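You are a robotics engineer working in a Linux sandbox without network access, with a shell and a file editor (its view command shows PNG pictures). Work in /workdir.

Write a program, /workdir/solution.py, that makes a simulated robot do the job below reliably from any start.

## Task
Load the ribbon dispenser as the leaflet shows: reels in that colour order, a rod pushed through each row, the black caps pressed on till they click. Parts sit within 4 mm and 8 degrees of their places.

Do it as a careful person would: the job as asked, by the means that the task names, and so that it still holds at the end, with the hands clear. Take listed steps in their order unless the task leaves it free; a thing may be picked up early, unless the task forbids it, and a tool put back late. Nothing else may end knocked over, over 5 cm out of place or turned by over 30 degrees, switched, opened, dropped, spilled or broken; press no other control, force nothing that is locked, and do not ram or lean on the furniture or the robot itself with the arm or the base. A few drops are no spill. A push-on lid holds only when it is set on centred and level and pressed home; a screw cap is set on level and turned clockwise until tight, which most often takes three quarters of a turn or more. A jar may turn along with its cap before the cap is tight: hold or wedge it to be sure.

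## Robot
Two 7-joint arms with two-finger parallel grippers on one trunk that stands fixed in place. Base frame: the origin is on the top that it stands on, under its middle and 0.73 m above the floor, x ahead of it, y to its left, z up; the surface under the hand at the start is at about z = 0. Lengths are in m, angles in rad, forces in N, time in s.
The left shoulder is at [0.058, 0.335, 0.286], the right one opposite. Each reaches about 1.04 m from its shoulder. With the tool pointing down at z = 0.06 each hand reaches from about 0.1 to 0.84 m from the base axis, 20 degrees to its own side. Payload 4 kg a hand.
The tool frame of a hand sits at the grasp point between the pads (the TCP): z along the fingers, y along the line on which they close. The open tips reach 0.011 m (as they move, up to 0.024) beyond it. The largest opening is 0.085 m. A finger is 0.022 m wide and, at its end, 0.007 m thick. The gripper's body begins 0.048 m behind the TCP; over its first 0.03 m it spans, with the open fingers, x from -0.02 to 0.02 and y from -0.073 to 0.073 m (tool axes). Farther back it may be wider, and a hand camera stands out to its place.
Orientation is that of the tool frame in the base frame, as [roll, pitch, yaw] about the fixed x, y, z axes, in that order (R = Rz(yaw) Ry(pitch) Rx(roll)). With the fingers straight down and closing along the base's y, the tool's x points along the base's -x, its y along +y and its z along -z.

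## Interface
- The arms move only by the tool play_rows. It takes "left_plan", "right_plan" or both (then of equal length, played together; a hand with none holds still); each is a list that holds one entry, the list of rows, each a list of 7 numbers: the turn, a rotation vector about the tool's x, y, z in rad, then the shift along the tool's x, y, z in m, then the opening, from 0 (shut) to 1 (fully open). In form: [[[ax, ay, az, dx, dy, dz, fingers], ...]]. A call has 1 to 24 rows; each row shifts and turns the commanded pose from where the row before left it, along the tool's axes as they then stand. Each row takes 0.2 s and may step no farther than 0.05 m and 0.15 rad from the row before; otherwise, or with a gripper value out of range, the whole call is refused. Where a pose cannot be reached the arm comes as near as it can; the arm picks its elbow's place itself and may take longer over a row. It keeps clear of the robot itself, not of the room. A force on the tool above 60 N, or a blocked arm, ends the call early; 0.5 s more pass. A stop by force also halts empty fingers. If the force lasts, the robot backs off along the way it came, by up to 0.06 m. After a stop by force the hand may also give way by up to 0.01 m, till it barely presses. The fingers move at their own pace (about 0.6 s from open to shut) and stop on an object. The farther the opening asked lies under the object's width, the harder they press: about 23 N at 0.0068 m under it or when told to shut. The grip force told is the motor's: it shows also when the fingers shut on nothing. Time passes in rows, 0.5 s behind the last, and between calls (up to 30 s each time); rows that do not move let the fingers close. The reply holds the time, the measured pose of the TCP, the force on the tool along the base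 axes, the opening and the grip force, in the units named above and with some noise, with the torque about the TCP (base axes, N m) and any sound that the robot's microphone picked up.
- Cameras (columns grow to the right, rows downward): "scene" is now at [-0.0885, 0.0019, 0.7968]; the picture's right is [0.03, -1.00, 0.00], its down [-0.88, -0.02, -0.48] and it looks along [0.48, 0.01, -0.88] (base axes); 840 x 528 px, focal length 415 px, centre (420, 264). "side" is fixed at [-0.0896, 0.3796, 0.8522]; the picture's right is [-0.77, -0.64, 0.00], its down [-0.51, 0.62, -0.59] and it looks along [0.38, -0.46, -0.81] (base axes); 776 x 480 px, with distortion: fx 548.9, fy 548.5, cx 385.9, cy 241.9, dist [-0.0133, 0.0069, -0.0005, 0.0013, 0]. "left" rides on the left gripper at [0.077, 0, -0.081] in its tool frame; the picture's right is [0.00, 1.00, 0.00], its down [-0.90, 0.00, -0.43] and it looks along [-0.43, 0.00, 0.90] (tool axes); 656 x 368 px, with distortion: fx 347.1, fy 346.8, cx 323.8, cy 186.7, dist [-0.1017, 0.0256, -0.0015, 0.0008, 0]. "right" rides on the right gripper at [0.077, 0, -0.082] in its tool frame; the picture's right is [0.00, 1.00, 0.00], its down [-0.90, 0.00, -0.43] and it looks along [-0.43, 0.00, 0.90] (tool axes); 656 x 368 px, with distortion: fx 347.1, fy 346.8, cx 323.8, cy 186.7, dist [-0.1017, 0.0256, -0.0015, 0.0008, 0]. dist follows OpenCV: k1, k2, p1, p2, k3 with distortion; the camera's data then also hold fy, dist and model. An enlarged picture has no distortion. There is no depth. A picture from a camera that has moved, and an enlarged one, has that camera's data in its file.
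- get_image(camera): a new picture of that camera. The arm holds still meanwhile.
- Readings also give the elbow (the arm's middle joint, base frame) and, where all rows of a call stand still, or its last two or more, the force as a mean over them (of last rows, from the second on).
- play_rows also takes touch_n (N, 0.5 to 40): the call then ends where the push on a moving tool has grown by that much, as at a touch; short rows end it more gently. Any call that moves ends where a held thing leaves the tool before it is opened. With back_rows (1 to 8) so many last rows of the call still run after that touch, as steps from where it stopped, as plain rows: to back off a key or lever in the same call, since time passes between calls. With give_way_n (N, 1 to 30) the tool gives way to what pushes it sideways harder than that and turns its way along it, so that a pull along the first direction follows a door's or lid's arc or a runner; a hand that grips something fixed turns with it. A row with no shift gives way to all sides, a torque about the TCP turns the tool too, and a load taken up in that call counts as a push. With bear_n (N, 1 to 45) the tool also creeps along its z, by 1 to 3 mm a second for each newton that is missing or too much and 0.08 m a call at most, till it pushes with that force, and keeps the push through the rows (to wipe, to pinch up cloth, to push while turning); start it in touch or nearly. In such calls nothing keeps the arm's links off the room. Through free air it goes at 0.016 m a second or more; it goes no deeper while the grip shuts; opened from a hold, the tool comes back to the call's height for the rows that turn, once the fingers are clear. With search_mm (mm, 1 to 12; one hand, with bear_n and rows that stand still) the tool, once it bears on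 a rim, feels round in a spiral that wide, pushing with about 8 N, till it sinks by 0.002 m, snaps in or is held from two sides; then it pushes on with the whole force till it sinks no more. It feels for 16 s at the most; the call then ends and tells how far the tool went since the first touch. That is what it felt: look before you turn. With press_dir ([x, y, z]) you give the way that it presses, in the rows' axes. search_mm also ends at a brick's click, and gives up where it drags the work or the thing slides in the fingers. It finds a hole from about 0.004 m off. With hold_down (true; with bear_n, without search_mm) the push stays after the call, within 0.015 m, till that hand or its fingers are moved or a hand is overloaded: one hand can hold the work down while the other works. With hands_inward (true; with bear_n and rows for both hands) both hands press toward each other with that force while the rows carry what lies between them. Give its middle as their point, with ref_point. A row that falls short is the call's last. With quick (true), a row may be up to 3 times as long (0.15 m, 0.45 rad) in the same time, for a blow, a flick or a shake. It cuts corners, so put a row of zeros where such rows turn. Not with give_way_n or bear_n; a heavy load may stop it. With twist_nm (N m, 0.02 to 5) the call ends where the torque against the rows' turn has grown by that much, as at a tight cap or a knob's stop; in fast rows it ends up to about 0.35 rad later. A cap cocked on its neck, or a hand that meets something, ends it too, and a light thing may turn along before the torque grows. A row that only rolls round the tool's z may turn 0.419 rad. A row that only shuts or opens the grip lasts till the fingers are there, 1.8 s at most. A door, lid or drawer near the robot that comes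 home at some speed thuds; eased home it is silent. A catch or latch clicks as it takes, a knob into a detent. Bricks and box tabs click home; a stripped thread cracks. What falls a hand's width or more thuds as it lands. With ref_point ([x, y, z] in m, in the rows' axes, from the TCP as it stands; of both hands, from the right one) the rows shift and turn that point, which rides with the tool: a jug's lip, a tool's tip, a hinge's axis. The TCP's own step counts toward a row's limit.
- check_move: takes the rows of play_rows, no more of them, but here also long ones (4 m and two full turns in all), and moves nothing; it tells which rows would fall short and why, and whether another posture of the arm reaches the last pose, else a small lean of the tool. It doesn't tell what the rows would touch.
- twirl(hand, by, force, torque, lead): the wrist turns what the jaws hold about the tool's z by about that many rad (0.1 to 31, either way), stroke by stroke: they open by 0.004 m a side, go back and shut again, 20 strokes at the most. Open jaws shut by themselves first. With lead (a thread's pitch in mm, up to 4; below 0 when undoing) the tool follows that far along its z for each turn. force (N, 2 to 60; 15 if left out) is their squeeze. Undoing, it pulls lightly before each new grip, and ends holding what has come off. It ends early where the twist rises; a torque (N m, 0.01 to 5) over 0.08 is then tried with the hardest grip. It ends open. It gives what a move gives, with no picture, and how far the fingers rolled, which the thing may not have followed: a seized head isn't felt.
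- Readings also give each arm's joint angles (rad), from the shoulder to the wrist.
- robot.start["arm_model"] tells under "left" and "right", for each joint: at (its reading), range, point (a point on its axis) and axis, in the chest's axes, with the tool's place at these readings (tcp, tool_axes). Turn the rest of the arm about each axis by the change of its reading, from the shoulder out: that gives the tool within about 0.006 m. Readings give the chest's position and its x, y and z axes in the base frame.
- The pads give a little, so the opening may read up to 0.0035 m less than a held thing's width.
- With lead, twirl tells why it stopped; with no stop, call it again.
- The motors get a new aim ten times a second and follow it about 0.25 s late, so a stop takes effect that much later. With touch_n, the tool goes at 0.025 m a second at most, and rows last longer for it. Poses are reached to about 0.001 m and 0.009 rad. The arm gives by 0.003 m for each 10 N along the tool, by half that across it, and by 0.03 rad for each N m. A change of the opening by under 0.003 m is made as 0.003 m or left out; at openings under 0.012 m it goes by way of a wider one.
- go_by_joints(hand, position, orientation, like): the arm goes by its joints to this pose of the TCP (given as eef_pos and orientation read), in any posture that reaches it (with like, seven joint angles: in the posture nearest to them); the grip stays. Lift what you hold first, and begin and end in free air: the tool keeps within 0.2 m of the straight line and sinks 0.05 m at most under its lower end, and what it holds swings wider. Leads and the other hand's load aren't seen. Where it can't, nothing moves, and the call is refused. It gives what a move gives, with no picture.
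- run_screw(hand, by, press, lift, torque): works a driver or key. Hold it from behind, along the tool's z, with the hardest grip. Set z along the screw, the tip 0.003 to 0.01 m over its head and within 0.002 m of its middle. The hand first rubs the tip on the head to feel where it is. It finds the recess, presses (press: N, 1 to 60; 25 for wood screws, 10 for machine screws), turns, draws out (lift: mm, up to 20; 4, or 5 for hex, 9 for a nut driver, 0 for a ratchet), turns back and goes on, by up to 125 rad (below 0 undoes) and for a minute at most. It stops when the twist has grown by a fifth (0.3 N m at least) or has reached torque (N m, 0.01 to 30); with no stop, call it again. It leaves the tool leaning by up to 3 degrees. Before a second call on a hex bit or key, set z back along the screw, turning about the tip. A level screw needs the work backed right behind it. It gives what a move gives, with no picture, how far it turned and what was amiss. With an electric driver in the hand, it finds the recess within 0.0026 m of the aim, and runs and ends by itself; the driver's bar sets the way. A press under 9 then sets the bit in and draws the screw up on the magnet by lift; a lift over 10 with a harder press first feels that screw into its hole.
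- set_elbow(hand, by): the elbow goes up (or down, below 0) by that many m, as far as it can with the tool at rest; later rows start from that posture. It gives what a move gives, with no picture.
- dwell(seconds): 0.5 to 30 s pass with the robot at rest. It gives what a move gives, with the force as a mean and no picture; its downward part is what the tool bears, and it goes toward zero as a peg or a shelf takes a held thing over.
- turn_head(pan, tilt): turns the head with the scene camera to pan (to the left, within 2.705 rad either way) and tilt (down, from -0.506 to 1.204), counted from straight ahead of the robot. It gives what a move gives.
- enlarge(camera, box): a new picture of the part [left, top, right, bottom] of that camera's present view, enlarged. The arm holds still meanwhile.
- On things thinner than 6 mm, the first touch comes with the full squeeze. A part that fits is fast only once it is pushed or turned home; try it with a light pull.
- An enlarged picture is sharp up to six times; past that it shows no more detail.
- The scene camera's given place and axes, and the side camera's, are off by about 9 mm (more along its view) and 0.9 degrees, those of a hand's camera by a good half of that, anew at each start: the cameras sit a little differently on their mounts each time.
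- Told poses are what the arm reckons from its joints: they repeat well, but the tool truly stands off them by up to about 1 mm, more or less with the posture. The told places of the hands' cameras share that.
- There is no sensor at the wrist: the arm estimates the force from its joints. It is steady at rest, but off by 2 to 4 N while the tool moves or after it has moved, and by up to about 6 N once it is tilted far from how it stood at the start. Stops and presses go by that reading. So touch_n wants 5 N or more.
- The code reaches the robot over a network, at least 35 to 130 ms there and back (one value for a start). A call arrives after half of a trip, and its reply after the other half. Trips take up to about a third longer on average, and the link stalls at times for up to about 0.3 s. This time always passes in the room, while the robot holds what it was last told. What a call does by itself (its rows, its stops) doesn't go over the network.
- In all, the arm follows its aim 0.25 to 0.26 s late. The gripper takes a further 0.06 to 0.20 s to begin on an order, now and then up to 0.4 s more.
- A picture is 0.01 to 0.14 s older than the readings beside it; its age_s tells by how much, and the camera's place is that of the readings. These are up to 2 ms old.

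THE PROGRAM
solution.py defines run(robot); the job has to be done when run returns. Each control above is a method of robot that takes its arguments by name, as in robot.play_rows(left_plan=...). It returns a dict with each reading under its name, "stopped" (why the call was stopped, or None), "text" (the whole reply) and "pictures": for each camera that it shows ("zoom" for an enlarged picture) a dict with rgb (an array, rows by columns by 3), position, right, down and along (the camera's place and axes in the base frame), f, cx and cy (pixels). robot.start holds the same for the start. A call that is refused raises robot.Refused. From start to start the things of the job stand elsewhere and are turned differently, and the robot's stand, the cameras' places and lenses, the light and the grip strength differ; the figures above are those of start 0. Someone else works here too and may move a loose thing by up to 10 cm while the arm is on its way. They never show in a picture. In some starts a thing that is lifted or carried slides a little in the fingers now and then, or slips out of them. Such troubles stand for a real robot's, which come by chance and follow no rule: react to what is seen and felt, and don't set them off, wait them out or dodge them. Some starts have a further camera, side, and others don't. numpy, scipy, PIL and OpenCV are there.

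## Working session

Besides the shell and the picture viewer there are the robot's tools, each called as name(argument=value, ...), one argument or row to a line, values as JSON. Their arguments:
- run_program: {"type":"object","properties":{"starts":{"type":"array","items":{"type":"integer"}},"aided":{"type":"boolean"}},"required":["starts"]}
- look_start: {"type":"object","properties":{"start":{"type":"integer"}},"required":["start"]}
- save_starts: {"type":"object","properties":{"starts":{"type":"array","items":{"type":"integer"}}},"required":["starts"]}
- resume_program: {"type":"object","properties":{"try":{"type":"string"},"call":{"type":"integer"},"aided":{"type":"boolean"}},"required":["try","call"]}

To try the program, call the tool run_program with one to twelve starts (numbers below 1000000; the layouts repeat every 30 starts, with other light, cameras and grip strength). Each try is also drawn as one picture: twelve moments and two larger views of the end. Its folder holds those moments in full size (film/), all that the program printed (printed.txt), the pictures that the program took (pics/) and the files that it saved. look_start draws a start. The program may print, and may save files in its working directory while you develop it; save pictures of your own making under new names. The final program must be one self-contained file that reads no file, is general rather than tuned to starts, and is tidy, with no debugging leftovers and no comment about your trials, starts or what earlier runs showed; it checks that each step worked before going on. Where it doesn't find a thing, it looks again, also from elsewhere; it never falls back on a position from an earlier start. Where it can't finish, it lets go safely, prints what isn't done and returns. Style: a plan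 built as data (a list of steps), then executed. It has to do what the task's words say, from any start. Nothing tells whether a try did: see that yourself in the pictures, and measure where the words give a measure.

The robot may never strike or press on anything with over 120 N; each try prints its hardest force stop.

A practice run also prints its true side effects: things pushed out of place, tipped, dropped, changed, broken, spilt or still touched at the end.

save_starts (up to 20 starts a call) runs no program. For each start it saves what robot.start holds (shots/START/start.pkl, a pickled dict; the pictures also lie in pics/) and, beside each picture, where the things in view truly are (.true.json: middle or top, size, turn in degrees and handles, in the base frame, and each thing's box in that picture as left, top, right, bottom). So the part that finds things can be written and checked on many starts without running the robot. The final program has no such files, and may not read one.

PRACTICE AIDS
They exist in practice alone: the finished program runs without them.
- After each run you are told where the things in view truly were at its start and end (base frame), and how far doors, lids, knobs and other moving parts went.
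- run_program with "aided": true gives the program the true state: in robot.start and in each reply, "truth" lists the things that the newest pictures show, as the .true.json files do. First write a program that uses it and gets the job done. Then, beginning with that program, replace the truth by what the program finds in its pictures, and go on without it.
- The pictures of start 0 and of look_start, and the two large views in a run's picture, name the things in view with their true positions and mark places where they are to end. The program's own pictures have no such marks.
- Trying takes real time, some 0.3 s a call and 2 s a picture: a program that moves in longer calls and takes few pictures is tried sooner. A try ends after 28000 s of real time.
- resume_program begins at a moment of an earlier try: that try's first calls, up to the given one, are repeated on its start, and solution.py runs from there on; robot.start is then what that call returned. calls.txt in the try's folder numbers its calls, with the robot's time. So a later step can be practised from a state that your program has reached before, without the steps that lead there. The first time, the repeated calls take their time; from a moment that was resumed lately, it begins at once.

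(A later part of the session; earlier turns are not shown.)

```bash
cd /workdir && cat parts/f_arm.py
```

```text
# ---------------------------------------------------------------- the arms

WIDEST = 0.085
LEAST_SPAN, MOST_SPAN, MOST_ACROSS, MOST_OUT = 0.258, 0.70, 0.5, 0.125  # from a shoulder to its wrist
CAMERA_SEAT, CAMERA_WAY = np.array([0.077, 0, -0.081]), np.array([-0.43, 0, 0.90])
BODY_FRONT = -0.048  # where the gripper's body begins, behind the TCP


class Pose(NamedTuple):
    """A place and axes of the tool."""
    p: np.ndarray
    R: np.ndarray

    def at(self, local):
        return self.p + local @ self.R.T

    def moved(self, shift):
        return Pose(self.p + shift, self.R)

    def back(self, distance):
        return self.moved(-distance * self.R[:, 2])

    def raised(self, height):
        return self.moved(max(0, height - self.p[2]) * Z)

    def turned(self, vector, pivot):
        return Pose(pivot + turn(vector) @ (self.p - pivot), turn(vector) @ self.R)

    def toward(self, other, share):
        return Pose(self.p + share * (other.p - self.p), self.R @ turn(share * rotvec(self.R.T @ other.R)))

    def turn_to(self, other):
        return norm(rotvec(self.R.T @ other.R))

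    @property
    def tilt(self):
        return angle_between(self.R[:, 2], -Z)


def finger_reach(opening):
    """How far the finger tips stand beyond the TCP."""
    return 0.024 - 0.057 * (1 - np.sqrt(1 - (opening / 0.114 - 0.103) ** 2))


@cache
def hand_points(opening):
    """Points all over the pads, finger links, body, wrist and camera, in the tool's frame."""
    tip, gap = finger_reach(opening), opening / 2
    blocks = [((-0.011, 0.011), (gap, gap + 0.007), (tip - 0.037, tip), 0.008),
              ((-0.0135, 0.0135), (gap, gap + 0.025), (BODY_FRONT, tip - 0.037), 0.014),
              ((-0.02, 0.02), (0, 0.073), (-0.078, BODY_FRONT), 0.02),
              ((-0.04, 0.04), (0, 0.045), (-0.33, -0.085), 0.045),
              ((0.045, 0.1), (0, 0.025), (-0.115, -0.068), 0.028)]
    half = np.array([point for *spans, cell in blocks for point in
                     product(*(np.linspace(a, b, int(np.ceil((b - a) / cell)) + 1) for a, b in spans))])
    return np.concatenate([half, half * [1, -1, 1]])


def squared(axes):
    """Axes in the tool's frame as the pads leave them: lying along their faces, or straight across."""
    return unit(axes * np.where(abs(axes[..., 1:2]) > 0.7, Y, X + Z))


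class Hold(Part):
    """A part as it lies in the tool's frame, gripped by its flank or by its two end faces."""

    @property
    def by_faces(self):
        return abs(self.axis[1]) > 0.7

    @property
    def width(self):
        return 2 * self.kind.bodies[0][2] if self.by_faces else self.kind.width

    @property
    def opening(self):
        return self.width + 0.008 if self.by_faces else self.kind.opening

    def tool_for(self, centre, axis, roll=0.0):
        """The pose of the tool that puts the part there, rolled about its axis from the most upright one."""
        R = turn(roll * axis) @ frame(axis, -Z if abs(axis[2]) < 0.99 else X) @ frame(self.axis, Z).T
        return Pose(centre - R @ self.centre, R)


class Arm:
    """One arm: its readings, the pose that it was last told, and what it holds."""

    def __init__(self, robot, side):
        self.robot, self.side, self.camera = robot, side, Camera(side)
        self.inward = -Y if side == "left" else Y
        self.rest = Pose(np.array([0.36, 0, 0.36]) - 0.4 * self.inward, frame(self.inward))
        model = robot.start["arm_model"][side]
        points, axes = np.array(model["point"]), np.array(model["axis"])
        self.shoulder = np.array([*points[0, :2], points[1, 2]]) + robot.start["chest position"]
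        links = np.diff([points[1], points[3], points[5], model["tcp"]], axis=0)
        self.upper, self.lower, self.hand = norm(links)
        self.roll_signs = np.sign((axes[::2] * [Z, *links]).sum(1))
        self.part, self.hold, self.held_width, self.clicked = None, None, 0, False
        self.read(robot.start)
        self.aim, self.opening = self.pose, self.width

    def read(self, reply):
        self.pose = Pose(np.array(reply[f"{self.side}_eef_pos"]),
                         Rotation.from_euler("xyz", reply[f"{self.side}_orientation"]).as_matrix())
        self.width, self.force = reply[f"{self.side}_width"], np.array(reply[f"{self.side}_wrist_force"])
        self.joints, self.elbow = np.array(reply[f"{self.side}_joint angles"]), np.array(reply[f"{self.side}_elbow"])
        self.clicked |= any(sound in str(reply.get("heard")) for sound in ("snap", "click"))

    def look(self):
        return View(self.robot.get_image(camera=self.side)["pictures"][self.side], self.camera)

    def wrist(self, pose):
        return pose.back(self.hand).p - self.shoulder

    def posture(self, pose):
        """The joint angles that reach the pose with the elbow straight up."""
        wrist, tool = self.wrist(pose), pose.R[:, 2]
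        across = unit(np.cross(Z, wrist))
        elbow = np.arccos(np.clip((wrist @ wrist - self.upper ** 2 - self.lower ** 2)
                                  / (2 * self.upper * self.lower), -1, 1))
        lift = angle_between(Z, wrist) - np.arctan2(self.lower * np.sin(elbow), self.upper + self.lower * np.cos(elbow))
        forearm = turn((lift + elbow) * across) @ Z
        hinge = unit(np.cross(forearm, tool))
        rolls = self.roll_signs * [angle_about(Z, Y, across), 0, angle_about(forearm, across, hinge),
                                   angle_about(tool, hinge, -pose.R[:, 1])]
        return np.insert(rolls, [1, 2, 3], [lift, elbow, angle_between(forearm, tool)])

    def reaches(self, pose):
        """Whether the pose is within the joints' ranges, and clear of the resting other arm and of side walls."""
        wrist = self.wrist(pose)
        return (LEAST_SPAN - 0.002 < norm(wrist) < MOST_SPAN and
                wrist @ (self.inward - 0.2 * X) < MOST_ACROSS and wrist @ self.inward > -MOST_OUT and
                (abs(self.posture(pose)) < [2.2, 2.0, 1, 3, 2.0, 1.95, 2.7]).all())

    @property
    def strayed(self):
        """Whether the arm has wandered far from the posture with the elbow up."""
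        return abs(self.joints - self.posture(self.pose)).max() > 1.1

    def leaned(self, pose, axis=Y, pivot=None, least=LEAST_SPAN):
        """The pose, leaned about the axis just so far that the wrist keeps clear of the shoulder."""
        axis = axis * np.sign(np.cross(axis, -pose.R[:, 2]) @ (pose.p - self.shoulder + 0.1 * X))
        for angle in np.arange(0, 0.9, 0.01):
            leaned = pose.turned(angle * axis, pose.p if pivot is None else pivot)
            if norm(self.wrist(leaned)) >= least:
                break
        return leaned

    def unwound(self, start, end):
        """Poses from start to end, turning the long way round if that keeps the last joint within its range."""
        def way(twist):
            plain = Pose(end.p, end.R @ turn(-twist * Z))
            return [Pose(p, R @ turn(share * twist * Z)) for share in np.linspace(0, 1, 9)
                    for p, R in [start.toward(plain, share)]]

        def strain(poses):
            return max(2.8, *abs(np.unwrap([self.posture(self.leaned(pose))[6] for pose in poses])))

        return min(map(way, (0, 3, -3)), key=strain)

    def path(self, way, step):
        """Poses along the way, each within one row of the last, leaned where they pass the shoulder."""
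        poses = [self.aim]
        for start, end in zip([self.aim, *way], way):
            count = int(max(norm(end.p - start.p) / step, start.turn_to(end) / 0.125) + 0.999) or 1
            for k in range(1, count + 1):
                last, pose = poses[-1], start.toward(end, k / count)
                pose = pose if end is way[-1] and k == count else self.leaned(pose, least=LEAST_SPAN - 0.006)
                pieces = int(last.turn_to(pose) / 0.135) + 1
                poses += [last.toward(pose, (piece + 1) / pieces) for piece in range(pieces)]
        return poses[1:]

    def plan(self, poses):
        """The rows of play_rows that lead through these poses, as its argument."""
        rows = [[*rotvec(last.R.T @ pose.R), *(pose.p - last.p) @ last.R, min(1, self.opening / WIDEST)]
                for last, pose in zip([self.aim, *poses], poses)]
        return {f"{self.side}_plan": [np.array(rows).tolist()]}

    def check_grip(self):
        """Raises if the fingers have closed further on what they hold. Unless they shut, it hangs at their tips."""
        if self.part and self.width < self.held_width - 0.003:
            self.read(self.robot.dwell(seconds=1))
            if self.width < 0.003:
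                raise Trouble(f"the {self.let_be()} slipped out of the fingers")
            self.held_width, self.hold.centre = self.width, self.hold.centre + 0.01 * Z
            raise Trouble(f"the {self.part} has slid in the fingers")

    def arrived(self, reply, goal, free):
        """Takes in the reply to a move, and tells whether it ran to its end. Raises if it went wrong."""
        self.read(reply)
        short = norm(self.pose.p - goal.p) > (0.01 if free else 0.015) or self.pose.turn_to(goal) > 0.15
        if reply["stopped"] or "out of reach" in reply["text"] or short and norm(self.force) < 12:
            self.aim = self.pose
        else:
            self.aim = goal.toward(self.pose, 0.4 if free and not short else 0)
        self.check_grip()
        if short and not reply["stopped"]:
            raise Trouble(f"the {self.side} arm fell short of its aim")
        return not reply["stopped"]

    def mind_elbow(self):
        """Raises an elbow that has swung out to the side, where it might meet the room."""
        if abs((self.elbow - self.shoulder) @ unit(np.cross(Z, self.wrist(self.pose)))) > 0.1:
            self.arrived(self.robot.set_elbow(hand=self.side, by=0.3), self.aim, False)

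    def go(self, *way, step=0.04, opening=None, touch=None, free=True):
        """Moves along the poses. With a touch force it tells whether it got there; else a stop raises."""
        self.opening = self.opening if opening is None else opening
        path, options = self.path(way, step), {"touch_n": touch} if touch else {}
        count = 24 if touch else 12
        for poses in (path[first:first + count] for first in range(0, len(path), count)):
            if free and not touch and self.pose.p[2] > 0.07:
                self.mind_elbow()
            reply = self.robot.play_rows(**self.plan(poses), **options)
            if not self.arrived(reply, poses[-1], free and not touch):
                if touch:
                    return False
                raise Trouble(f"the {self.side} arm was stopped: {reply['stopped']}")
        return True

    def feel(self, goal, force, slack, step=0.005):
        """Feels its way straight to the goal, and tells whether it came within the slack of it.

        The force is only an estimate, so a touch counts once it has come twice at the same place.
        """
        way, left = unit(goal.p - self.aim.p), np.inf
        for _ in range(8):
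            done = self.go(goal, step=step, touch=force)
            before, left = left, (goal.p - self.pose.p) @ way
            if done or left < slack:
                return True
            if left > before - 0.0015:
                break
            self.go(goal.moved(-(left + 0.003) * way))
        return False

    def grip(self, opening):
        self.go(self.aim, opening=opening, free=False)

    def take(self, part):
        """Shuts the fingers on the part."""
        with suppress(Trouble):
            self.grip(0)
        self.note_hold(part)
        if abs(self.width - self.hold.width + 0.001) > 0.0035 or norm(self.pose.p - self.aim.p) > 0.006:
            self.grip(min(WIDEST, max(self.hold.opening, self.width + 0.012)))
            raise Trouble(f"the fingers did not shut on the {part} as they should")
        self.part, self.held_width = part, self.width

    def note_hold(self, seen):
        """Keeps how the part lies in the tool's frame, where the pads centre it between them."""
        centre, axis = np.array([seen.centre - self.pose.p, seen.axis]) @ self.pose.R
        self.hold = Hold(seen.kind, seen.colour, centre * [1, 0, 1], squared(axis))

    def held(self, pose):
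        """The held part as it would lie with the tool at that pose."""
        return Part(self.hold.kind, self.hold.colour, pose.at(self.hold.centre), pose.R @ self.hold.axis)

    def let_be(self):
        """Notes that the part is no longer held, and where it was left."""
        part, left = self.part, self.held(self.pose)
        part.centre, part.axis, self.part = left.centre, left.axis, None
        return part

    def release(self):
        self.let_be()
        self.grip(self.hold.width + 0.011)

    def placing(self, hold, centre, axis):
        """The pose, as upright as can be, that puts a part there with that hold."""
        if hold.kind is REEL:
            axis = axis * np.copysign(1, (axis @ self.inward) * hold.axis[0])
        return self.leaned(hold.tool_for(centre, axis), axis, centre)

    def behind(self, point, way):
        """The pose in which the shut fingers push that way on the point.

        The left ones lie flat on it, which keeps a cap square. The right ones lean back to leave them room.
        """
        lean, overlap = (0, 0.009) if self.side == "left" else (0.365, 0.003)
        R = frame(way + lean * Z)
        return self.leaned(Pose(point - overlap * Z - R @ [0.011, 0, finger_reach(0)], R), way, point)

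    def straighten(self):
        """Goes by its joints to the rest pose, in the posture from which the whole job is within reach."""
        reply = self.robot.go_by_joints(hand=self.side, position=self.rest.p.tolist(),
                                        orientation=Rotation.from_matrix(self.rest.R).as_euler("xyz").tolist(),
                                        like=self.posture(self.rest).tolist())
        if not self.arrived(reply, self.rest, True):
            raise Trouble(f"the {self.side} arm was stopped: {reply['stopped']}")
```

```bash
cd /workdir && cat parts/g_bench.py
```

```text
# ---------------------------------------------------------------- the bench: seeing and getting about

HEAD_POSES = ((0, 1.1), (0.5, 1.0), (-0.5, 1.0), (0, 0.8))
# Views of the dispenser for each hand's camera: turn of the hand, height, and shift along x and y.
SURVEY_VIEWS = ((0, 0.12, 0, 0), (0.8, 0.09, 0, 0), (-0.8, 0.09, 0, 0), (0, 0.07, 0.05, 0), (0, 0.07, -0.05, 0))
ROBOT_BODY = np.array([box((-0.1, 0.08), (-0.055, 0.055), (0, 1))] +
                      [box((0, 0.115), (s * 0.275, s * 0.39), (0, 0.33)) for s in (1, -1)])
WORKSPACE = box((-0.12, 0.68), (-0.58, 0.58), (-1, 1))[None]  # beyond it there may be walls
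FINE_SPANS = (0.004, 0.003, 0.002, 0.001, 0.001)
CARRY_STEP, TRAVEL_HEIGHTS = 0.025, (0.11, 0.14, 0.19, 0.26, 0.34)


class Bench:
    """The robot and all that it knows of what stands before it."""

    def __init__(self, robot):
        self.robot, self.scene = robot, Camera("scene")
        self.arms = {side: Arm(robot, side) for side in ("left", "right")}
        self.overview = self.dispenser = self.leaflet = None
        self.parts, self.fitted, self.misses = [], [], []

    def turn_head(self, pan, tilt):
        self.robot.turn_head(pan=pan, tilt=tilt)
        self.overview = View(self.robot.get_image(camera="scene")["pictures"]["scene"], self.scene)

    def zoom(self, point, half_width, wide=None):
        """An enlarged view round that point, by the camera of the wide view or else from the head."""
        wide = wide or self.overview
        half = wide.size * np.clip(half_width * wide.scale(point) / wide.size[0], 1 / 12, 1 / 2)
        middle = np.clip(wide.project(point), half, wide.size - half)
        reply = self.robot.enlarge(camera=wide.camera.name, box=np.r_[middle - half, middle + half].round(2).tolist())
        return View(reply["pictures"]["zoom"], wide.camera)

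    def look_at(self, arm, part):
        """A view of the part by the hand's camera, enlarged if it is a cap."""
        return self.zoom(part.centre, 0.055, arm.look()) if part.kind is CAP else arm.look()

    def ready_arms(self):
        """Lifts the hands and sends them to rest, the right one first, which leaves the left one room."""
        left, right = self.arms.values()
        right.go(right.aim.raised(right.rest.p[2]), Pose(right.rest.p, right.aim.R))
        right.straighten()
        left.go(left.aim.raised(left.rest.p[2]))
        left.straighten()

    def find_dispenser(self):
        """Takes the guess whose edges agree best, allowing for how the head's camera may sit."""
        for head_pose in HEAD_POSES:
            self.turn_head(*head_pose)
            fits = []
            for guess in dispenser_guesses(self.overview):
                dispenser = Dispenser(guess)
                view = self.zoom(dispenser.at(AXLE_Z * Z), 0.16)
                dispenser.fit([view], (0.012, 0.008, 0.004, 0.002, 0.001), 0.02)
                view.camera = replace(self.scene)
                fits.append((Dispenser(dispenser.place).fit([view], FINE_SPANS, 0.02, HEAD_MOUNT), dispenser))
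                if fits[-1][0] > WELL_AGREED:
                    break
            agreement, dispenser = max(fits, key=itemgetter(0))
            if agreement > AGREED:
                self.dispenser = dispenser
                return
        raise Trouble("the dispenser is nowhere to be seen")

    def calibrate_hand(self, arm):
        """Learns how a hand's camera sits and sees colours, and tells where it finds the dispenser."""
        self.make_way(arm)
        views = []
        for angle, height, x, y in SURVEY_VIEWS:
            target = self.dispenser.at([x, y, AXLE_Z])
            arm.go(arm.leaned(Pose(target + height * Z, turn(angle * Z) @ arm.rest.R), pivot=target), opening=WIDEST)
            views.append(arm.look())
        agreement, found, arm.camera.mount = best_hand_fit(views, self.dispenser)
        if agreement < AGREED:
            raise Trouble(f"the {arm.side} camera's views of the dispenser don't agree")
        arm.camera.grey = found.grey(views)
        return found

    def calibrate(self):
        """Finds the dispenser, and with it as the target learns how each camera sits and sees colours."""
        self.make_way()
        self.find_dispenser()
        view = self.zoom(self.dispenser.at(AXLE_Z * Z), 0.16)
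        ray = view.ray(view.project(self.dispenser.at(AXLE_Z * Z)))
        right, self.dispenser = [self.calibrate_hand(self.arms[side]) for side in ("right", "left")]
        if norm(right.at(0 * Z) - self.dispenser.at(0 * Z)) > 0.005:
            raise Trouble("the hands' cameras don't agree where the dispenser is")
        self.scene.mount[3:] += rotvec(swing(ray, self.dispenser.at(AXLE_Z * Z) - view.eye)) @ view.told_axes
        if self.dispenser.fit([view], FINE_SPANS, 0, HEAD_MOUNT) < AGREED:
            raise Trouble("the head's view of the dispenser doesn't agree with the hands'")
        self.scene.grey = self.dispenser.grey([view])

    def read_leaflet(self):
        self.make_way()
        for head_pose in HEAD_POSES:
            if head_pose is not HEAD_POSES[0]:
                self.turn_head(*head_pose)
            self.leaflet = Leaflet(self.overview)
            colours = self.leaflet.read(self.zoom(self.leaflet.at(PATCHES).mean(0), 0.15))
            if colours:
                return colours
        raise Trouble("the leaflet's colours can't be made out")

    def track_dispenser(self):
        """Follows the dispenser, should the board have shifted."""
        before = self.dispenser.place
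        view = self.zoom(self.dispenser.at(AXLE_Z * Z), 0.16)
        agreement = self.dispenser.fit([view], (0.002, 0.001, 0.001), 0.002)
        if agreement < AGREED:
            self.dispenser.place = before
            agreement = self.dispenser.fit([view], (0.02, 0.008, 0.004, 0.002, 0.001), 0.01)
        if agreement < AGREED or norm((self.dispenser.place - before) * [1, 1, 0.05]) < 0.0005:
            self.dispenser.place = before
        return agreement >= AGREED

    def clearance(self, points, but=None):
        """How far the points keep from the table and all that is known to stand on it, but for one part."""
        things = [self.dispenser, self.leaflet, *(p for p in self.parts if p is not but and p.centre is not None)]
        low = points[points[:, 2] < points[:, 2].min() + 0.1]
        return min(points[:, 2].min(), box_distance(points, ROBOT_BODY).min(), -box_distance(points, WORKSPACE).max(),
                   *(thing.distance(points if thing is self.leaflet else low).min() for thing in things if thing))

    def room(self, arm, pose, opening, but=None):
        return self.clearance(pose.at(hand_points(round(opening, 3))), but or arm.part)

    def travel(self, arm, goal, opening=None):
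        """Takes the hand up, across at the lowest height that is free, and down to the goal."""
        for height in TRAVEL_HEIGHTS:
            across = arm.unwound(arm.aim.raised(height), goal.raised(height))
            rooms = [self.room(arm, pose, arm.opening) for pose in across[1:-1]]
            if arm.part:
                rooms += [self.clearance(arm.held(pose).points(), arm.part) for pose in across[1:-1]]
            if min(rooms) > 0.005:
                break
        arm.go(*across, goal, step=CARRY_STEP if arm.part else 0.04, opening=opening)

    def make_way(self, worker=None):
        """Sends the other arm, or both, to rest. An empty arm whose posture has strayed is set right there."""
        for arm in self.arms.values():
            strayed = arm.strayed and not arm.part
            if (arm is not worker or strayed) and norm(arm.aim.p - arm.rest.p) > 0.01:
                arm.go(arm.aim.raised(0.16))
                with suppress(Trouble):
                    self.travel(arm, arm.rest)
            if arm is not worker and norm(arm.aim.p - arm.rest.p) > 0.01 or arm.strayed and not arm.part:
                arm.straighten()

    def hand_for(self, kind, point):
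        """The hand that fits such parts, unless the point lies too far over on the other's side."""
        own, other = sorted(self.arms.values(), key=lambda arm: arm.side != kind.hand)
        return own if point @ own.inward < 0.2 else other

    def viewpoints(self, arm, points, distance):
        """Two free poses from which the hand's camera sees the points from different sides, past the walls."""
        point, options = points.mean(0), []
        for angle, tilt, farther in product(np.arange(-3, 3.1, 0.6), (0, 0.35, 0.7), (0, 0.05, 0.12)):
            R = turn(tilt * unit(np.cross(point, Z))) @ turn(angle * Z) @ arm.rest.R
            pose = Pose(point - R @ (CAMERA_SEAT + (distance + farther) * CAMERA_WAY), R)
            pose = arm.leaned(pose, pivot=point)
            unseen = hidden(self.dispenser.local(points), self.dispenser.local(pose.at(CAMERA_SEAT)), np.array(WALLS))
            options.append((abs(abs(angle) - 0.6) + 3 * tilt + 15 * farther + 8 * unseen.mean(), pose))
        chosen = []
        for _, pose in sorted(options, key=itemgetter(0)):
            sight = point - pose.at(CAMERA_SEAT)
            if (all(angle_between(sight, point - other.at(CAMERA_SEAT)) > 0.35 for other in chosen)
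                    and arm.reaches(pose) and self.room(arm, pose, WIDEST) > 0.01):
                chosen.append(pose)
                if len(chosen) == 2:
                    return sorted(chosen, key=arm.aim.turn_to)
        return []

    def odds(self, part, spot, view):
        """Nil out of reach, on the leaflet's pictures and on the fingers; lower where something else stands."""
        uv = view.project(spot)
        sheet = np.float32(view.project(self.leaflet.at(SHEET_CORNERS)))
        if (box_distance(spot[None], WORKSPACE)[0] > -0.05 or box_distance(spot[None], ROBOT_BODY)[0] < 0 or
                cv2.pointPolygonTest(sheet, uv.tolist(), False) > 0 or not view.inside(uv, 12) or
                view.camera is not self.scene and uv[1] > 0.65 * view.size[1]):
            return 0
        others = [self.leaflet, *(p for p in self.parts if p.colour != part.colour and p.centre is not None)]
        crowded = (abs(self.dispenser.local(spot)[:2]) < 0.085).all() or any(o.distance(spot) < 0.022 for o in others)
        return 0.75 if crowded else 1

    def trust(self, seen, part):
        """The match's score: nil if it is only another part, fitted already, and less where grips have failed."""
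        def near(other):
            return other is not part and other.colour == seen.colour and norm(other.centre - seen.centre) < 0.015

        return 0 if any(map(near, self.fitted)) else seen.score * (0.7 + 0.3 * 0.6 ** sum(map(near, self.misses)))

    def depth(self, part):
        """How far the tip of a rod is in a row; below zero if it isn't, and for other parts."""
        return ROD_TIP - self.dispenser.entry(part.centre, part.axis) if part.kind is ROD else -np.inf

    def sunk(self, seen, part):
        """Whether the match lies inside the table, the dispenser, a cradle or a fitted part, as no real part can."""
        entry, points = ROD_TIP - self.depth(seen), seen.points()
        if entry > 0 and self.dispenser.distance(seen.centre[None])[0] < 0:
            return True
        points = points[(points - seen.centre) @ seen.axis < entry]
        things = [self.dispenser, *(other for other in self.fitted if other is not part)]
        return min(points[:, 2].min(), *(thing.distance(points).min() for thing in things)) < -0.0045

    def fallen(self, seen, part):
        """The match as it would lie had it dropped straight down."""
        for _ in range(6):
            seen = replace(seen, centre=seen.centre - max(0, self.clearance(seen.points(), part)) * Z)
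        return seen

    def closest_match(self, part, guess, views):
        """The part as close views show it near the guess. A match in mid-air is tried again from below."""
        def match(near):
            wide = (near.axis, 0.2) if part.kind is ROD else ()
            states = [poses_near(near.centre, 0.007, near.axis, 0.08), poses_near(near.centre, 0.010, *wide)]
            return part.match(views, np.concatenate(states), entry=self.dispenser.entry)

        seen = match(guess)
        fallen = self.fallen(seen, part)
        return seen if norm(fallen.centre - seen.centre) < 0.005 else max(seen, match(fallen), key=lambda m: m.score)

    def sightings(self, part, views):
        """Distinct places where the views may show the part, the likeliest first."""
        odds, found = partial(self.odds, part), []
        matches = [replace(seen, score=self.trust(seen, part))
                   for view in views for seen in part.sightings(view, odds, self.dispenser.entry)]
        for seen in sorted(matches, key=lambda seen: -seen.score):
            if seen.score > 0.7 * SURE and all(norm(seen.centre - other.centre) > 0.025 for other in found):
                found.append(seen)
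        return found

    def board_views(self):
        self.make_way()
        return [self.zoom(self.dispenser.at([0, y, LYING_Z]), 0.26) for y in (0.2, -0.2)]

    def survey(self, views, *kinds):
        """Notes where the views show the parts of these kinds that are still loose."""
        loose = [part for part in self.parts if part.kind in kinds and part not in self.fitted]
        for colour in dict.fromkeys(part.colour for part in loose):
            alike = [part for part in loose if part.colour == colour]
            found = [seen for seen in self.sightings(alike[0], views)[:len(alike)] if seen.score > SURE]
            for part, seen in zip_longest(alike, sorted(found, key=lambda seen: seen.centre @ (Y - X))):
                part.centre, part.axis = (seen.centre, seen.axis) if seen else (None, None)

    def inspect(self, part, guess, again=True):
        """Looks closely from two sides where the part is thought to be, and tells whether it is there."""
        arm, views = self.hand_for(part.kind, guess.centre), []
        self.make_way(arm)
        with suppress(Trouble):
            for pose in self.viewpoints(arm, guess.points(), 0.16 + 1.1 * part.kind.reach):
                self.travel(arm, pose, WIDEST)
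                views.append(self.look_at(arm, guess))
        if not views:
            return False
        seen = self.closest_match(part, guess, views)
        if self.trust(seen, part) < SURE or self.sunk(seen, part) or not seen.has_its_colour(views):
            return again and any(self.inspect(part, other, False) for other in self.sightings(part, [arm.look()])[:1])
        for twin in self.parts:
            if twin.colour == part.colour and twin.centre is not None and seen.distance(twin.centre) < 0.008:
                twin.centre = None
        sunk = np.clip(-self.clearance(seen.points(), part), 0, 0.0015)
        part.centre, part.axis = seen.centre + sunk * Z, seen.axis
        return True

    def searches(self, kind):
        """Views of ever more of the table: from the head, and then from the hand."""
        views = self.board_views()
        self.survey(views, kind)
        yield views
        yield [self.zoom(np.array([x, y, 0]), 0.3) for x in (0.5, 0.15) for y in (0.45, 0, -0.45)]
        for y, x in product((0.3, 0, -0.3, 0.42, -0.42), (0.25, 0.5)):
            spot = x * X - y * self.arms[kind.hand].inward
            arm = self.hand_for(kind, spot)
            self.make_way(arm)
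            for pose in self.viewpoints(arm, spot[None], 0.4)[:1]:
                with suppress(Trouble):
                    self.travel(arm, pose, WIDEST)
                yield [arm.look()]

    def locate(self, part):
        """Finds the part exactly: where it was last seen, or else by searching."""
        if part.centre is not None and self.inspect(part, self.fallen(part, part)):
            return
        for views in self.searches(part.kind):
            if any(self.inspect(part, seen, False) for seen in self.sightings(part, views)[:3]):
                return
        part.centre, self.misses = None, []
        raise Trouble(f"the {part} is nowhere to be seen")
```

```bash
cd /workdir && cat parts/h_job.py
```

```text
# ---------------------------------------------------------------- the job

TRIES, PLACE_TOLERANCE, ANGLE_TOLERANCE = 12, 0.004, np.radians(8)
ROD_HOME, CAP_HOME = -WALL_OUT - ROD_NECK, WALL_OUT + CAP_END
ROD_BEFORE, CAP_STARTED = -WALL_OUT - ROD_TIP - 0.02, CAP_HOME + 0.004
ROD_STARTED = 0.08  # a rod that is less deep in its row tips when it is let go
ROD_OVERHANG = ROD_STARTED + 0.017  # how far its tip has to stand before the TCP to get there
CAP_SHOWN = 0.032  # this far short of the rod, the wall doesn't hide a held cap from the hand's camera
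POCKET_OFFSETS = np.array([0, 1, -1, 0.5, -0.5, 2, -2, 1.5, -1.5, 3, -3]) / 1000
HOLE_OFFSETS = 0.0025 * np.array([0 * Z, Z, -Z, X, -X])
RESTING_SPOTS = list(product((-0.09, -0.04, 0.01, 0.05, 0.095), (0.11, 0.15, 0.21, 0.27, 0.41, 0.47)))
PRESSES = range(10, 41, 3)  # the rising forces on a cap, in newtons
GIVE = 0.0004  # how far a pressing hand gives way for each newton


@dataclass(eq=False)
class Step:
    """One part and the action that fits it. Places are those of its middle, in the dispenser's frame."""
    action: Callable
    part: Part
    row: str
    brought: np.ndarray  # where the hand brings it
    place: np.ndarray  # where it ends
    tries: int = 0

    @property
    def sense(self):
        """How the part's axis ends, along the rods or against them."""
        return -1 if self.part.kind is CAP else 1

    def __str__(self):
        return f"{self.part} of the {self.row} row"


def make_plan(colours):
    """The job as a list of steps: the reels in these colours, then the rods, then the caps."""
    rows = (("far", np.array([ROW_X, 0, AXLE_Z])), ("near", np.array([-ROW_X, 0, AXLE_Z])))
    pockets = [(row, middle + (k - 1.5) * PITCH * Y) for row, middle in rows for k in range(4)]
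    return ([Step(Job.seat_reel, Part(REEL, colour), row, pocket, pocket)
             for colour, (row, pocket) in zip(colours, pockets)] +
            [Step(Job.thread_rod, Part(ROD, "wood"), row, middle + ROD_BEFORE * Y, middle + ROD_HOME * Y)
             for row, middle in rows] +
            [Step(Job.press_cap, Part(CAP, "black"), row, middle + CAP_STARTED * Y, middle + CAP_HOME * Y)
             for row, middle in rows])


def holds(part):
    """Ways in which the part may lie in the fingers, as (cost, hold). A slanting rod lies in the pads' corners."""
    kind = part.kind
    pitches = 0.155 * np.array((-6, -4.5, -3, -1, 0, 1, 3, 4.5, 6) if kind is ROD else range(-10, 11))
    for way in (1, -1):
        for pitch, (rank, along) in product(pitches, enumerate(kind.grips)):
            axis = way * np.array([np.cos(pitch), 0, np.sin(pitch)])
            depth = kind.depth + 0.009 * abs(np.tan(pitch)) * (kind is ROD)
            hold = Hold(kind, part.colour, depth * Z - along * axis, axis)
            if hold.points()[:, 2].min() > BODY_FRONT - 0.012:
                yield 3 * abs(pitch) + 0.4 * rank, hold
        if kind is not ROD:
            yield 2, Hold(kind, part.colour, (finger_reach(0.02) + kind.width / 6) * Z, way * Y)


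def serves(hold):
    """Whether a part can be fitted with that hold: about level, a rod's tip far out, a reel well within the pads."""
    short = hold.kind is ROD and hold.at(ROD_TIP)[0] < ROD_OVERHANG
    loose = hold.kind is REEL and hold.centre[2] > finger_reach(REEL.width) - 0.002
    return norm(hold.axis[1:]) < 0.4 and not short and not loose


class Job(Bench):
    """The actions on the parts, and the running of the plan."""

    def __init__(self, robot):
        super().__init__(robot)
        self.plan, self.failed_grasps, self.troubles = [], [], (Trouble, robot.Refused)

    def bringing(self, step, hold):
        """The pose in which its own hand brings the step's part with that hold, or None if the hold won't do."""
        arm = self.arms[hold.kind.hand]
        pose = arm.placing(hold, self.dispenser.at(step.brought), step.sense * self.dispenser.way)
        if serves(hold) and arm.reaches(pose) and self.room(arm, pose, hold.width, step.part) > -0.0005:
            return pose

    def usable(self, arm, step):
        """The pose in which the hand brings the step's part with its present hold."""
        pose = self.bringing(step, arm.hold)
        if pose is None or arm.side != step.part.kind.hand:
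            raise Trouble(f"the {step.part} needs a better grip")
        return pose

    def grasps(self, arm, step):
        """Ways to grip the step's part as (cost, pose, hold). Those like one that has failed there cost more."""
        part = step.part
        failed = [pose.R for pose in self.failed_grasps if part.distance(pose.p) < 0.03]
        for cost, hold in holds(part):
            upright = hold.tool_for(part.centre, part.axis)
            cost += 2 * (self.bringing(step, hold) is None)
            for roll in np.arange(-31, 32) * 0.1:
                pose = upright.turned(roll * part.axis, part.centre)
                if pose.tilt < 1:
                    failures = sum((abs((pose.R * other).sum(0)) > 0.9).all() for other in failed)
                    yield cost + pose.tilt + 0.2 * angle_between(pose.R[:, 0], arm.inward) + 1.5 * failures, pose, hold

    def best_grasp(self, arm, step):
        """The pose and the opening of the grasp that costs least, where each millimetre of room lacking counts too."""
        best, least = None, np.inf
        for cost, pose, hold in sorted(self.grasps(arm, step), key=itemgetter(0)):
            if cost < least and arm.reaches(pose) and arm.reaches(pose.back(0.05)):
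                room = min(self.room(arm, pose.back(back), opening, step.part)
                           for back, opening in ((0, hold.width), (0, hold.opening), (0.025, hold.opening)))
                cost += 1500 * max(0, 0.0008 - room)
                if room > -0.003 and cost < least:
                    best, least = (pose, hold.opening), cost
        if best is None:
            raise Trouble(f"the fingers can't get at the {step.part}")
        return best

    def fetch(self, step):
        """Grips the step's part and takes it out of where it lies."""
        part = step.part
        arm = self.hand_for(part.kind, part.centre)
        self.misses.append(replace(part))
        pose, opening = self.best_grasp(arm, step)
        self.failed_grasps.append(pose)
        self.travel(arm, pose.back(0.055), opening)
        arm.go(pose.back(0.03))
        if not arm.feel(pose, 8, 0.002):
            raise Trouble(f"something is in the way to the {part}")
        arm.take(part)
        self.misses.pop()
        self.failed_grasps.clear()
        self.lift(arm)
        self.track_dispenser()
        return arm

    def lift(self, arm):
        """Raises what the hand holds. A rod that is in a row is first set level and drawn out."""
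        part, way = arm.held(arm.pose), self.dispenser.way
        depth = self.depth(part)
        if depth > 0:
            level = arm.aim.turned(rotvec(swing(part.axis, way)), part.at(ROD_TIP - depth))
            arm.go(level, level.moved(-(depth + 0.012) * way), step=0.01)
        arm.go(arm.aim.moved(0.03 * Z), step=0.015)

    def check_hold(self, arm):
        """Sees how a reel or a cap lies in the fingers now."""
        guess, closing = arm.held(arm.pose), arm.pose.R[:, 1]

        def between_pads(states):
            aside = (states[:, :3] - arm.pose.p) @ closing
            return np.column_stack([states[:, :3] - np.outer(aside - np.clip(aside, -0.001, 0.001), closing),
                                    squared(states[:, 3:] @ arm.pose.R) @ arm.pose.R.T])

        states = np.concatenate([poses_near(guess.centre, spread, guess.axis, spread / guess.kind.reach, 1000)
                                 for spread in (0.002, 0.006, 0.012)])
        seen = guess.match([self.look_at(arm, guess)], states, between_pads)
        if seen.score < 0.6 * SURE:
            raise Trouble(f"the {seen} can't be made out in the fingers")
        arm.note_hold(seen)

    def gauge_rod(self, arm):
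        """Sees how a rod lies in the fingers now, by following its shaft from them toward the hand's camera."""
        rod, wide, gripped = arm.held(arm.pose), arm.look(), -arm.hold.centre[0] / arm.hold.axis[0]
        points, axis = [rod.at(gripped)], rod.axis
        for _ in range(3):
            guess = points[-1] + 0.022 * axis
            points.append(self.zoom(guess, 0, wide).gauge(guess, axis, ROD_RADIUS))
            axis = unit(points[-1] - points[-2])
        grip, first, second, last = points
        axis = unit(last - first)
        if norm(np.cross(second - first, axis)) > 0.001 or norm(np.cross(grip - first, axis)) > 0.015:
            raise Trouble(f"the {rod} can't be made out in the fingers")
        arm.note_hold(replace(rod, centre=first + ((grip - first) @ axis - gripped) * axis, axis=axis))

    def resting_poses(self, arm):
        """Poses that set the held part on a free spot where its own hand gets at it, as (cost, pose)."""
        things = [part for part in self.parts if part is not arm.part and part.centre is not None]
        slants = (0,) if abs(arm.hold.axis[2]) < 0.7 else (0, 0.2, -0.2)  # from these it rocks back level
        axes = [Z, -Z, *(unit(heading(self.dispenser.place[2] + k * np.pi / 4) + slant * Z)
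                         for k in range(8) for slant in slants)]
        own = self.arms[arm.part.kind.hand]
        for (x, y), side, axis in product(RESTING_SPOTS, (1, -1), axes):
            lain = replace(arm.part, centre=self.dispenser.at([x, side * y, 0]), axis=axis)
            lain.centre += (BOARD_Z * (y < BOARD[1, 1]) - lain.points()[:, 2].min()) * Z
            points = lain.points()
            room = min(0.04, self.dispenser.free_round(points), *(thing.distance(points).min() for thing in things))
            handy = self.hand_for(lain.kind, lain.centre) is own and own.reaches(Pose(lain.centre, own.rest.R))
            if room > 0.012 and handy and box_distance(points, WORKSPACE).max() < -0.08:
                for roll in np.arange(-3, 3.2, 0.25):
                    pose = arm.hold.tool_for(lain.centre, axis, roll)
                    effort = 0.3 * pose.turn_to(arm.aim) + 3 * norm(pose.p - arm.aim.p)
                    if pose.tilt < 1:
                        yield abs(axis[2]) * (8 - 100 * room) + pose.tilt + effort - 25 * room, pose

    def lay_down(self, arm):
        """Sets what the hand holds on a free spot, with its axis level if that can be."""
        with suppress(Trouble):
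            (self.gauge_rod if arm.part.kind is ROD else self.check_hold)(arm)
        for drop, (_, pose) in product((0.003, 0.02), sorted(self.resting_poses(arm), key=itemgetter(0))):
            if arm.reaches(pose) and self.room(arm, pose.moved(drop * Z), arm.hold.opening) > 0:
                self.travel(arm, pose.moved(0.025 * Z))
                arm.feel(pose.moved(-0.012 * Z), 6, 0.002, 0.003)
                arm.release()
                return
        raise Trouble(f"there is no free spot for the {arm.part}")

    def in_place(self, seen, step):
        return (norm(seen.centre - self.dispenser.at(step.place)) < PLACE_TOLERANCE and
                abs(seen.axis @ self.dispenser.way) > np.cos(ANGLE_TOLERANCE))

    def shows_done(self, view, step):
        """Whether the view bears out the step's part in its place, and no pose near it much better."""
        place, way = self.dispenser.at(step.place), step.sense * self.dispenser.way

        def match(shift, wobble):
            low, high = np.r_[place - shift, way - wobble], np.r_[place + shift, way + wobble]
            return step.part.match([view], RANDOM.uniform(low, high, (1500, 6)),
                                   lambda states: with_unit_axes(np.clip(states, low, high)), EXACT[1:-1],
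                                   self.dispenser.entry).score

        return match(0.002, 0.03) > max(SURE * (1 if step.part.kind is ROD else 0.75), 0.8 * match(0.012, 0.3))

    def note_done(self, step):
        step.part.centre, step.part.axis = self.dispenser.at(step.place), step.sense * self.dispenser.way
        if step.part not in self.fitted:
            self.fitted.append(step.part)

    def confirm(self, step, view):
        if not self.shows_done(view, step):
            raise Trouble(f"the {step.part} isn't seen in its place")

    def seat_reel(self, step):
        """Lowers the reel into its pocket, feeling for it along the row if it lands on a divider."""
        if self.in_place(step.part, step):
            return self.note_done(step)
        arm = self.fetch(step)
        self.travel(arm, self.usable(arm, step).moved(0.055 * Z))
        for offset in POCKET_OFFSETS:
            self.check_hold(arm)
            goal = self.usable(arm, step).moved(offset * self.dispenser.way)
            arm.go(goal.moved(0.022 * Z), step=0.015)
            if arm.feel(goal.moved(-0.002 * Z), 6, 0.006, 0.004):
                arm.release()
                self.note_done(step)
                arm.go(arm.aim.moved(0.055 * Z), step=0.02)
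                return self.confirm(step, arm.look())
            arm.go(goal.moved(0.035 * Z), step=0.015)
        raise Trouble(f"the {step.part} won't go into its pocket")

    def start_rod(self, step):
        """Takes the rod and pushes it in as far as the fingers can follow."""
        arm, way = self.fetch(step), self.dispenser.way
        self.travel(arm, self.usable(arm, step).moved(0.02 * Z))
        for offset in HOLE_OFFSETS:
            self.gauge_rod(arm)
            start = self.usable(arm, step).moved(offset)
            hand = self.dispenser.local(start.at(hand_points(arm.hold.width)))
            stroke = -WALL_OUT - hand[hand[:, 2] < WALL_Z + 0.005, 1].max() - 0.003
            arm.go(start, step=0.01)
            if arm.feel(start.moved(stroke * way), 10, 0.003):
                arm.release()
                arm.go(arm.aim.moved(0.045 * Z), step=0.02)
                return
            arm.go(start, step=0.01)
        raise Trouble("the rod won't go into its row")

    def get_behind(self, arm, point, way):
        """Brings the shut fingers down a little short of the point."""
        self.travel(arm, arm.behind(point - 0.012 * way, way).moved(0.04 * Z), 0)
        if not arm.feel(arm.behind(point - 0.012 * way, way), 8, 0.002, 0.01):
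            raise Trouble(f"something is in the way of the {arm.side} fingers")

    def thread_rod(self, step):
        """Starts the rod in its row, and pushes it home by its head with the shut fingers."""
        rod, arm = step.part, self.arms["right"]
        if self.in_place(rod, step):
            return self.note_done(step)
        if self.depth(rod) <= 0:
            self.start_rod(step)
        elif self.depth(rod) < ROD_STARTED or angle_between(rod.axis, self.dispenser.way) > 0.1 or step.tries % 3 == 0:
            self.fetch(step)
            raise Trouble("the rod had stuck, and has been drawn out for a new start")
        way, home = self.dispenser.way, self.dispenser.at(step.place + ROD_END * Y)
        self.get_behind(arm, home + (rod.at(ROD_END) - home) @ way * way, way)
        through = arm.feel(arm.behind(home + 0.004 * way, way), 10, 0.007)
        rod.centre = self.dispenser.at(step.place) + (arm.pose.p - arm.behind(home, way).p) @ way * way
        arm.go(arm.aim.moved(-0.01 * way), arm.aim.moved(0.05 * Z - 0.01 * way), step=0.02)
        if not through:
            raise Trouble("the rod won't go home")
        self.note_done(step)
        self.confirm(step, self.zoom(rod.centre, 0.16))

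    def back_rod(self, step):
        """Sets the right hand's shut fingers against the head of the row's rod."""
        arm, way = self.arms["right"], self.dispenser.way
        head = self.dispenser.at([step.place[0], ROD_HOME + ROD_END, AXLE_Z])
        self.get_behind(arm, head, way)
        arm.feel(arm.behind(head + 0.005 * way, way), 7, 0.008, 0.002)

    def start_cap(self, step):
        """Takes the cap and slips it over the rod's tip, feeling round for that if it doesn't go on."""
        arm = self.fetch(step)
        way, arm.clicked = self.dispenser.way, False
        self.travel(arm, self.usable(arm, step).moved(CAP_SHOWN * way))
        self.back_rod(step)
        for offset in HOLE_OFFSETS:
            self.check_hold(arm)
            goal = self.usable(arm, step).moved(offset)
            arm.go(goal.moved(0.016 * way), step=0.01)
            if arm.feel(goal.moved(-0.003 * way), 8, 0.007, 0.002):
                arm.release()
                arm.go(arm.aim.moved(0.045 * Z), step=0.02)
                return
            arm.go(goal.moved(CAP_SHOWN * way), step=0.01)
        raise Trouble("the cap won't go onto the rod's tip")

    def move_both(self, goals, step):
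        """Moves both hands at once and lets them settle. Tells whether that ran to its end."""
        paths = {arm: arm.path([goal], step) for arm, goal in goals.items()}
        count, plans = max(map(len, paths.values())) + 2, {}
        for arm, path in paths.items():
            plans |= arm.plan(path + path[-1:] * (count - len(path)))
        reply = self.robot.play_rows(**plans)
        for arm, goal in goals.items():
            arm.read(reply)
            arm.aim = arm.pose if reply["stopped"] else goal
        return not reply["stopped"]

    def squeeze(self):
        """Presses the hands together along the rods, ever harder till just past a click, and parts them again."""
        ways = {arm: arm.inward[1] * self.dispenser.way for arm in self.arms.values()}
        for force in PRESSES:
            clicked = self.arms["left"].clicked
            goals = {arm: arm.aim.moved(GIVE * np.clip(force + arm.force @ way, 0, 7) * way)
                     for arm, way in ways.items()}
            if not self.move_both(goals, 0.004) or clicked:
                break
        for distance in (0, 0.025):
            self.move_both({arm: arm.pose.moved(-distance * way) for arm, way in ways.items()}, 0.01)

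    def press_cap(self, step):
        """Starts the cap on its rod, and presses it till it clicks while the other hand backs the rod."""
        cap, arm = step.part, self.arms["left"]
        if self.dispenser.on_tip(cap.centre):
            self.back_rod(step)
        else:
            self.start_cap(step)
        way = self.dispenser.way
        home = self.dispenser.at(step.place + CAP_END * Y + HOLE_OFFSETS[(step.tries - 1) % len(HOLE_OFFSETS)])
        self.get_behind(arm, home + ((cap.centre - home) @ way + CAP_END) * way, -way)
        arm.feel(arm.behind(home, -way), 8, 0.008, 0.002)
        self.squeeze()
        if not arm.clicked:
            raise Trouble("the cap didn't click")
        arm.clicked = False
        self.note_done(step)
        self.free_hands()

    def free_hands(self):
        """Draws the hands back from the work, has them set down what they hold, and sends them to rest."""
        for arm in self.arms.values():
            if arm.part and arm.part.kind is CAP and self.dispenser.on_tip(arm.held(arm.pose).centre):
                arm.release()
            if arm.part:
                self.lift(arm)
            elif arm.aim.p[2] < TRAVEL_HEIGHTS[0]:
                arm.go(arm.aim.back(0.05), step=0.02)
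        for arm in self.arms.values():
            if arm.part:
                self.make_way(arm)
                self.lay_down(arm)
                arm.go(arm.aim.back(0.05), step=0.02)
        self.make_way()

    def locked(self, step):
        """Whether a rod or a cap that came after it holds the step's part in its row, or may do so."""
        later = [other.part for other in self.plan[self.plan.index(step):]
                 if other.tries and other.row == step.row and other.part.kind is not step.part.kind]
        return any(part in self.fitted or part.centre is None or self.depth(part) > 0 for part in later)

    def review(self):
        """Looks over the fitted reels and rods, and tells which aren't seen in place. Loose ones are taken up again."""
        self.free_hands()
        if not self.track_dispenser():
            self.find_dispenser()
        view, amiss = self.zoom(self.dispenser.at(AXLE_Z * Z), 0.16), []
        for step in self.plan:
            if step.part in self.fitted:
                self.note_done(step)
                if not (step.part.kind is CAP or self.shows_done(view, step) or
                        self.inspect(step.part, replace(step.part), False) and self.in_place(step.part, step)):
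                    print(f"{step}: no longer seen in its place")
                    amiss.append(step)
                    if not self.locked(step):
                        self.fitted.remove(step.part)
        self.make_way()
        return amiss

    def row_match(self, step, view):
        """The rod, however deep it may be in the step's row, that the view bears out best."""
        hole = self.dispenser.at([step.place[0], -WALL_OUT, AXLE_Z])

        def through_hole(states):
            axes = unit(states[:, 3:])
            along = np.clip(((states[:, :3] - hole) * axes).sum(1, keepdims=True), -ROD_TIP, -ROD_NECK)
            return np.column_stack([hole + along * axes, axes])

        return step.part.match([view], poses_near(hole, 0.07, self.dispenser.way, 0.07), through_hole,
                               entry=self.dispenser.entry)

    def left_in_row(self, step):
        """Looks whether a failed try has left a rod in the step's row, and takes it for the step's rod if so."""
        if step.part.kind is not ROD or not step.tries:
            return False
        seen = self.row_match(step, self.zoom(self.dispenser.at([0, -0.15, AXLE_Z]), 0.2))
        return seen.score > 0.9 * SURE and self.inspect(step.part, seen, False)

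    def perform(self, step):
        found = self.left_in_row(step)
        step.tries += 1
        if not found:
            self.locate(step.part)
        step.action(self, step)

    def undone(self):
        return [step for step in self.plan if step.part not in self.fitted]

    def next_step(self):
        """The first step that is undone. A reel that keeps failing waits for other reels to get out of its way."""
        reels = [step for step in self.undone() if step.part.kind is REEL]
        return min(reels, key=lambda step: step.tries // 3) if reels else self.undone()[0]

    def persist(self, action):
        """Runs an action, up to three times if it meets with trouble."""
        for left in (2, 1, 0):
            try:
                return action()
            except self.troubles as trouble:
                if not left:
                    raise
                print(f"Once more: {trouble}")

    def execute(self, plan):
        """Takes the steps in their order, with a review after each sort of part and after any trouble."""
        self.plan, self.parts, amiss = plan, [step.part for step in plan], []
        self.survey(self.board_views(), REEL, ROD)
        while self.undone():
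            step = self.next_step()
            if step.tries == TRIES:
                raise Trouble(f"the {step} failed {TRIES} times")
            try:
                self.perform(step)
                if any(other.part.kind is step.part.kind for other in self.undone()):
                    continue
            except self.troubles as trouble:
                print(f"{step}: {trouble}")
            amiss = self.persist(self.review)
        if amiss:
            raise Trouble("the last review didn't find in its place: " + ", ".join(map(str, amiss)))

    def give_up(self):
        """Leaves the hands empty and clear. What can't be set on a free spot is set down where it is."""
        with suppress(*self.troubles):
            self.free_hands()
        for arm in self.arms.values():
            with suppress(*self.troubles):
                if arm.part:
                    arm.feel(arm.aim.moved(-arm.aim.p[2] * Z), 6, 0.002)
                    arm.release()
                arm.go(arm.aim.raised(0.2))


def run(robot):
    job = Job(robot)
    try:
        job.persist(job.ready_arms)
        job.persist(job.calibrate)
        job.execute(make_plan(job.persist(job.read_leaflet)))
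        print("Done: the dispenser is loaded.")
    except Exception as trouble:
        job.give_up()
        print(f"Stopped: {trouble}")
        print("Not done:", ", ".join(map(str, job.undone())) or ("the last check" if job.plan else "the whole job"))
```

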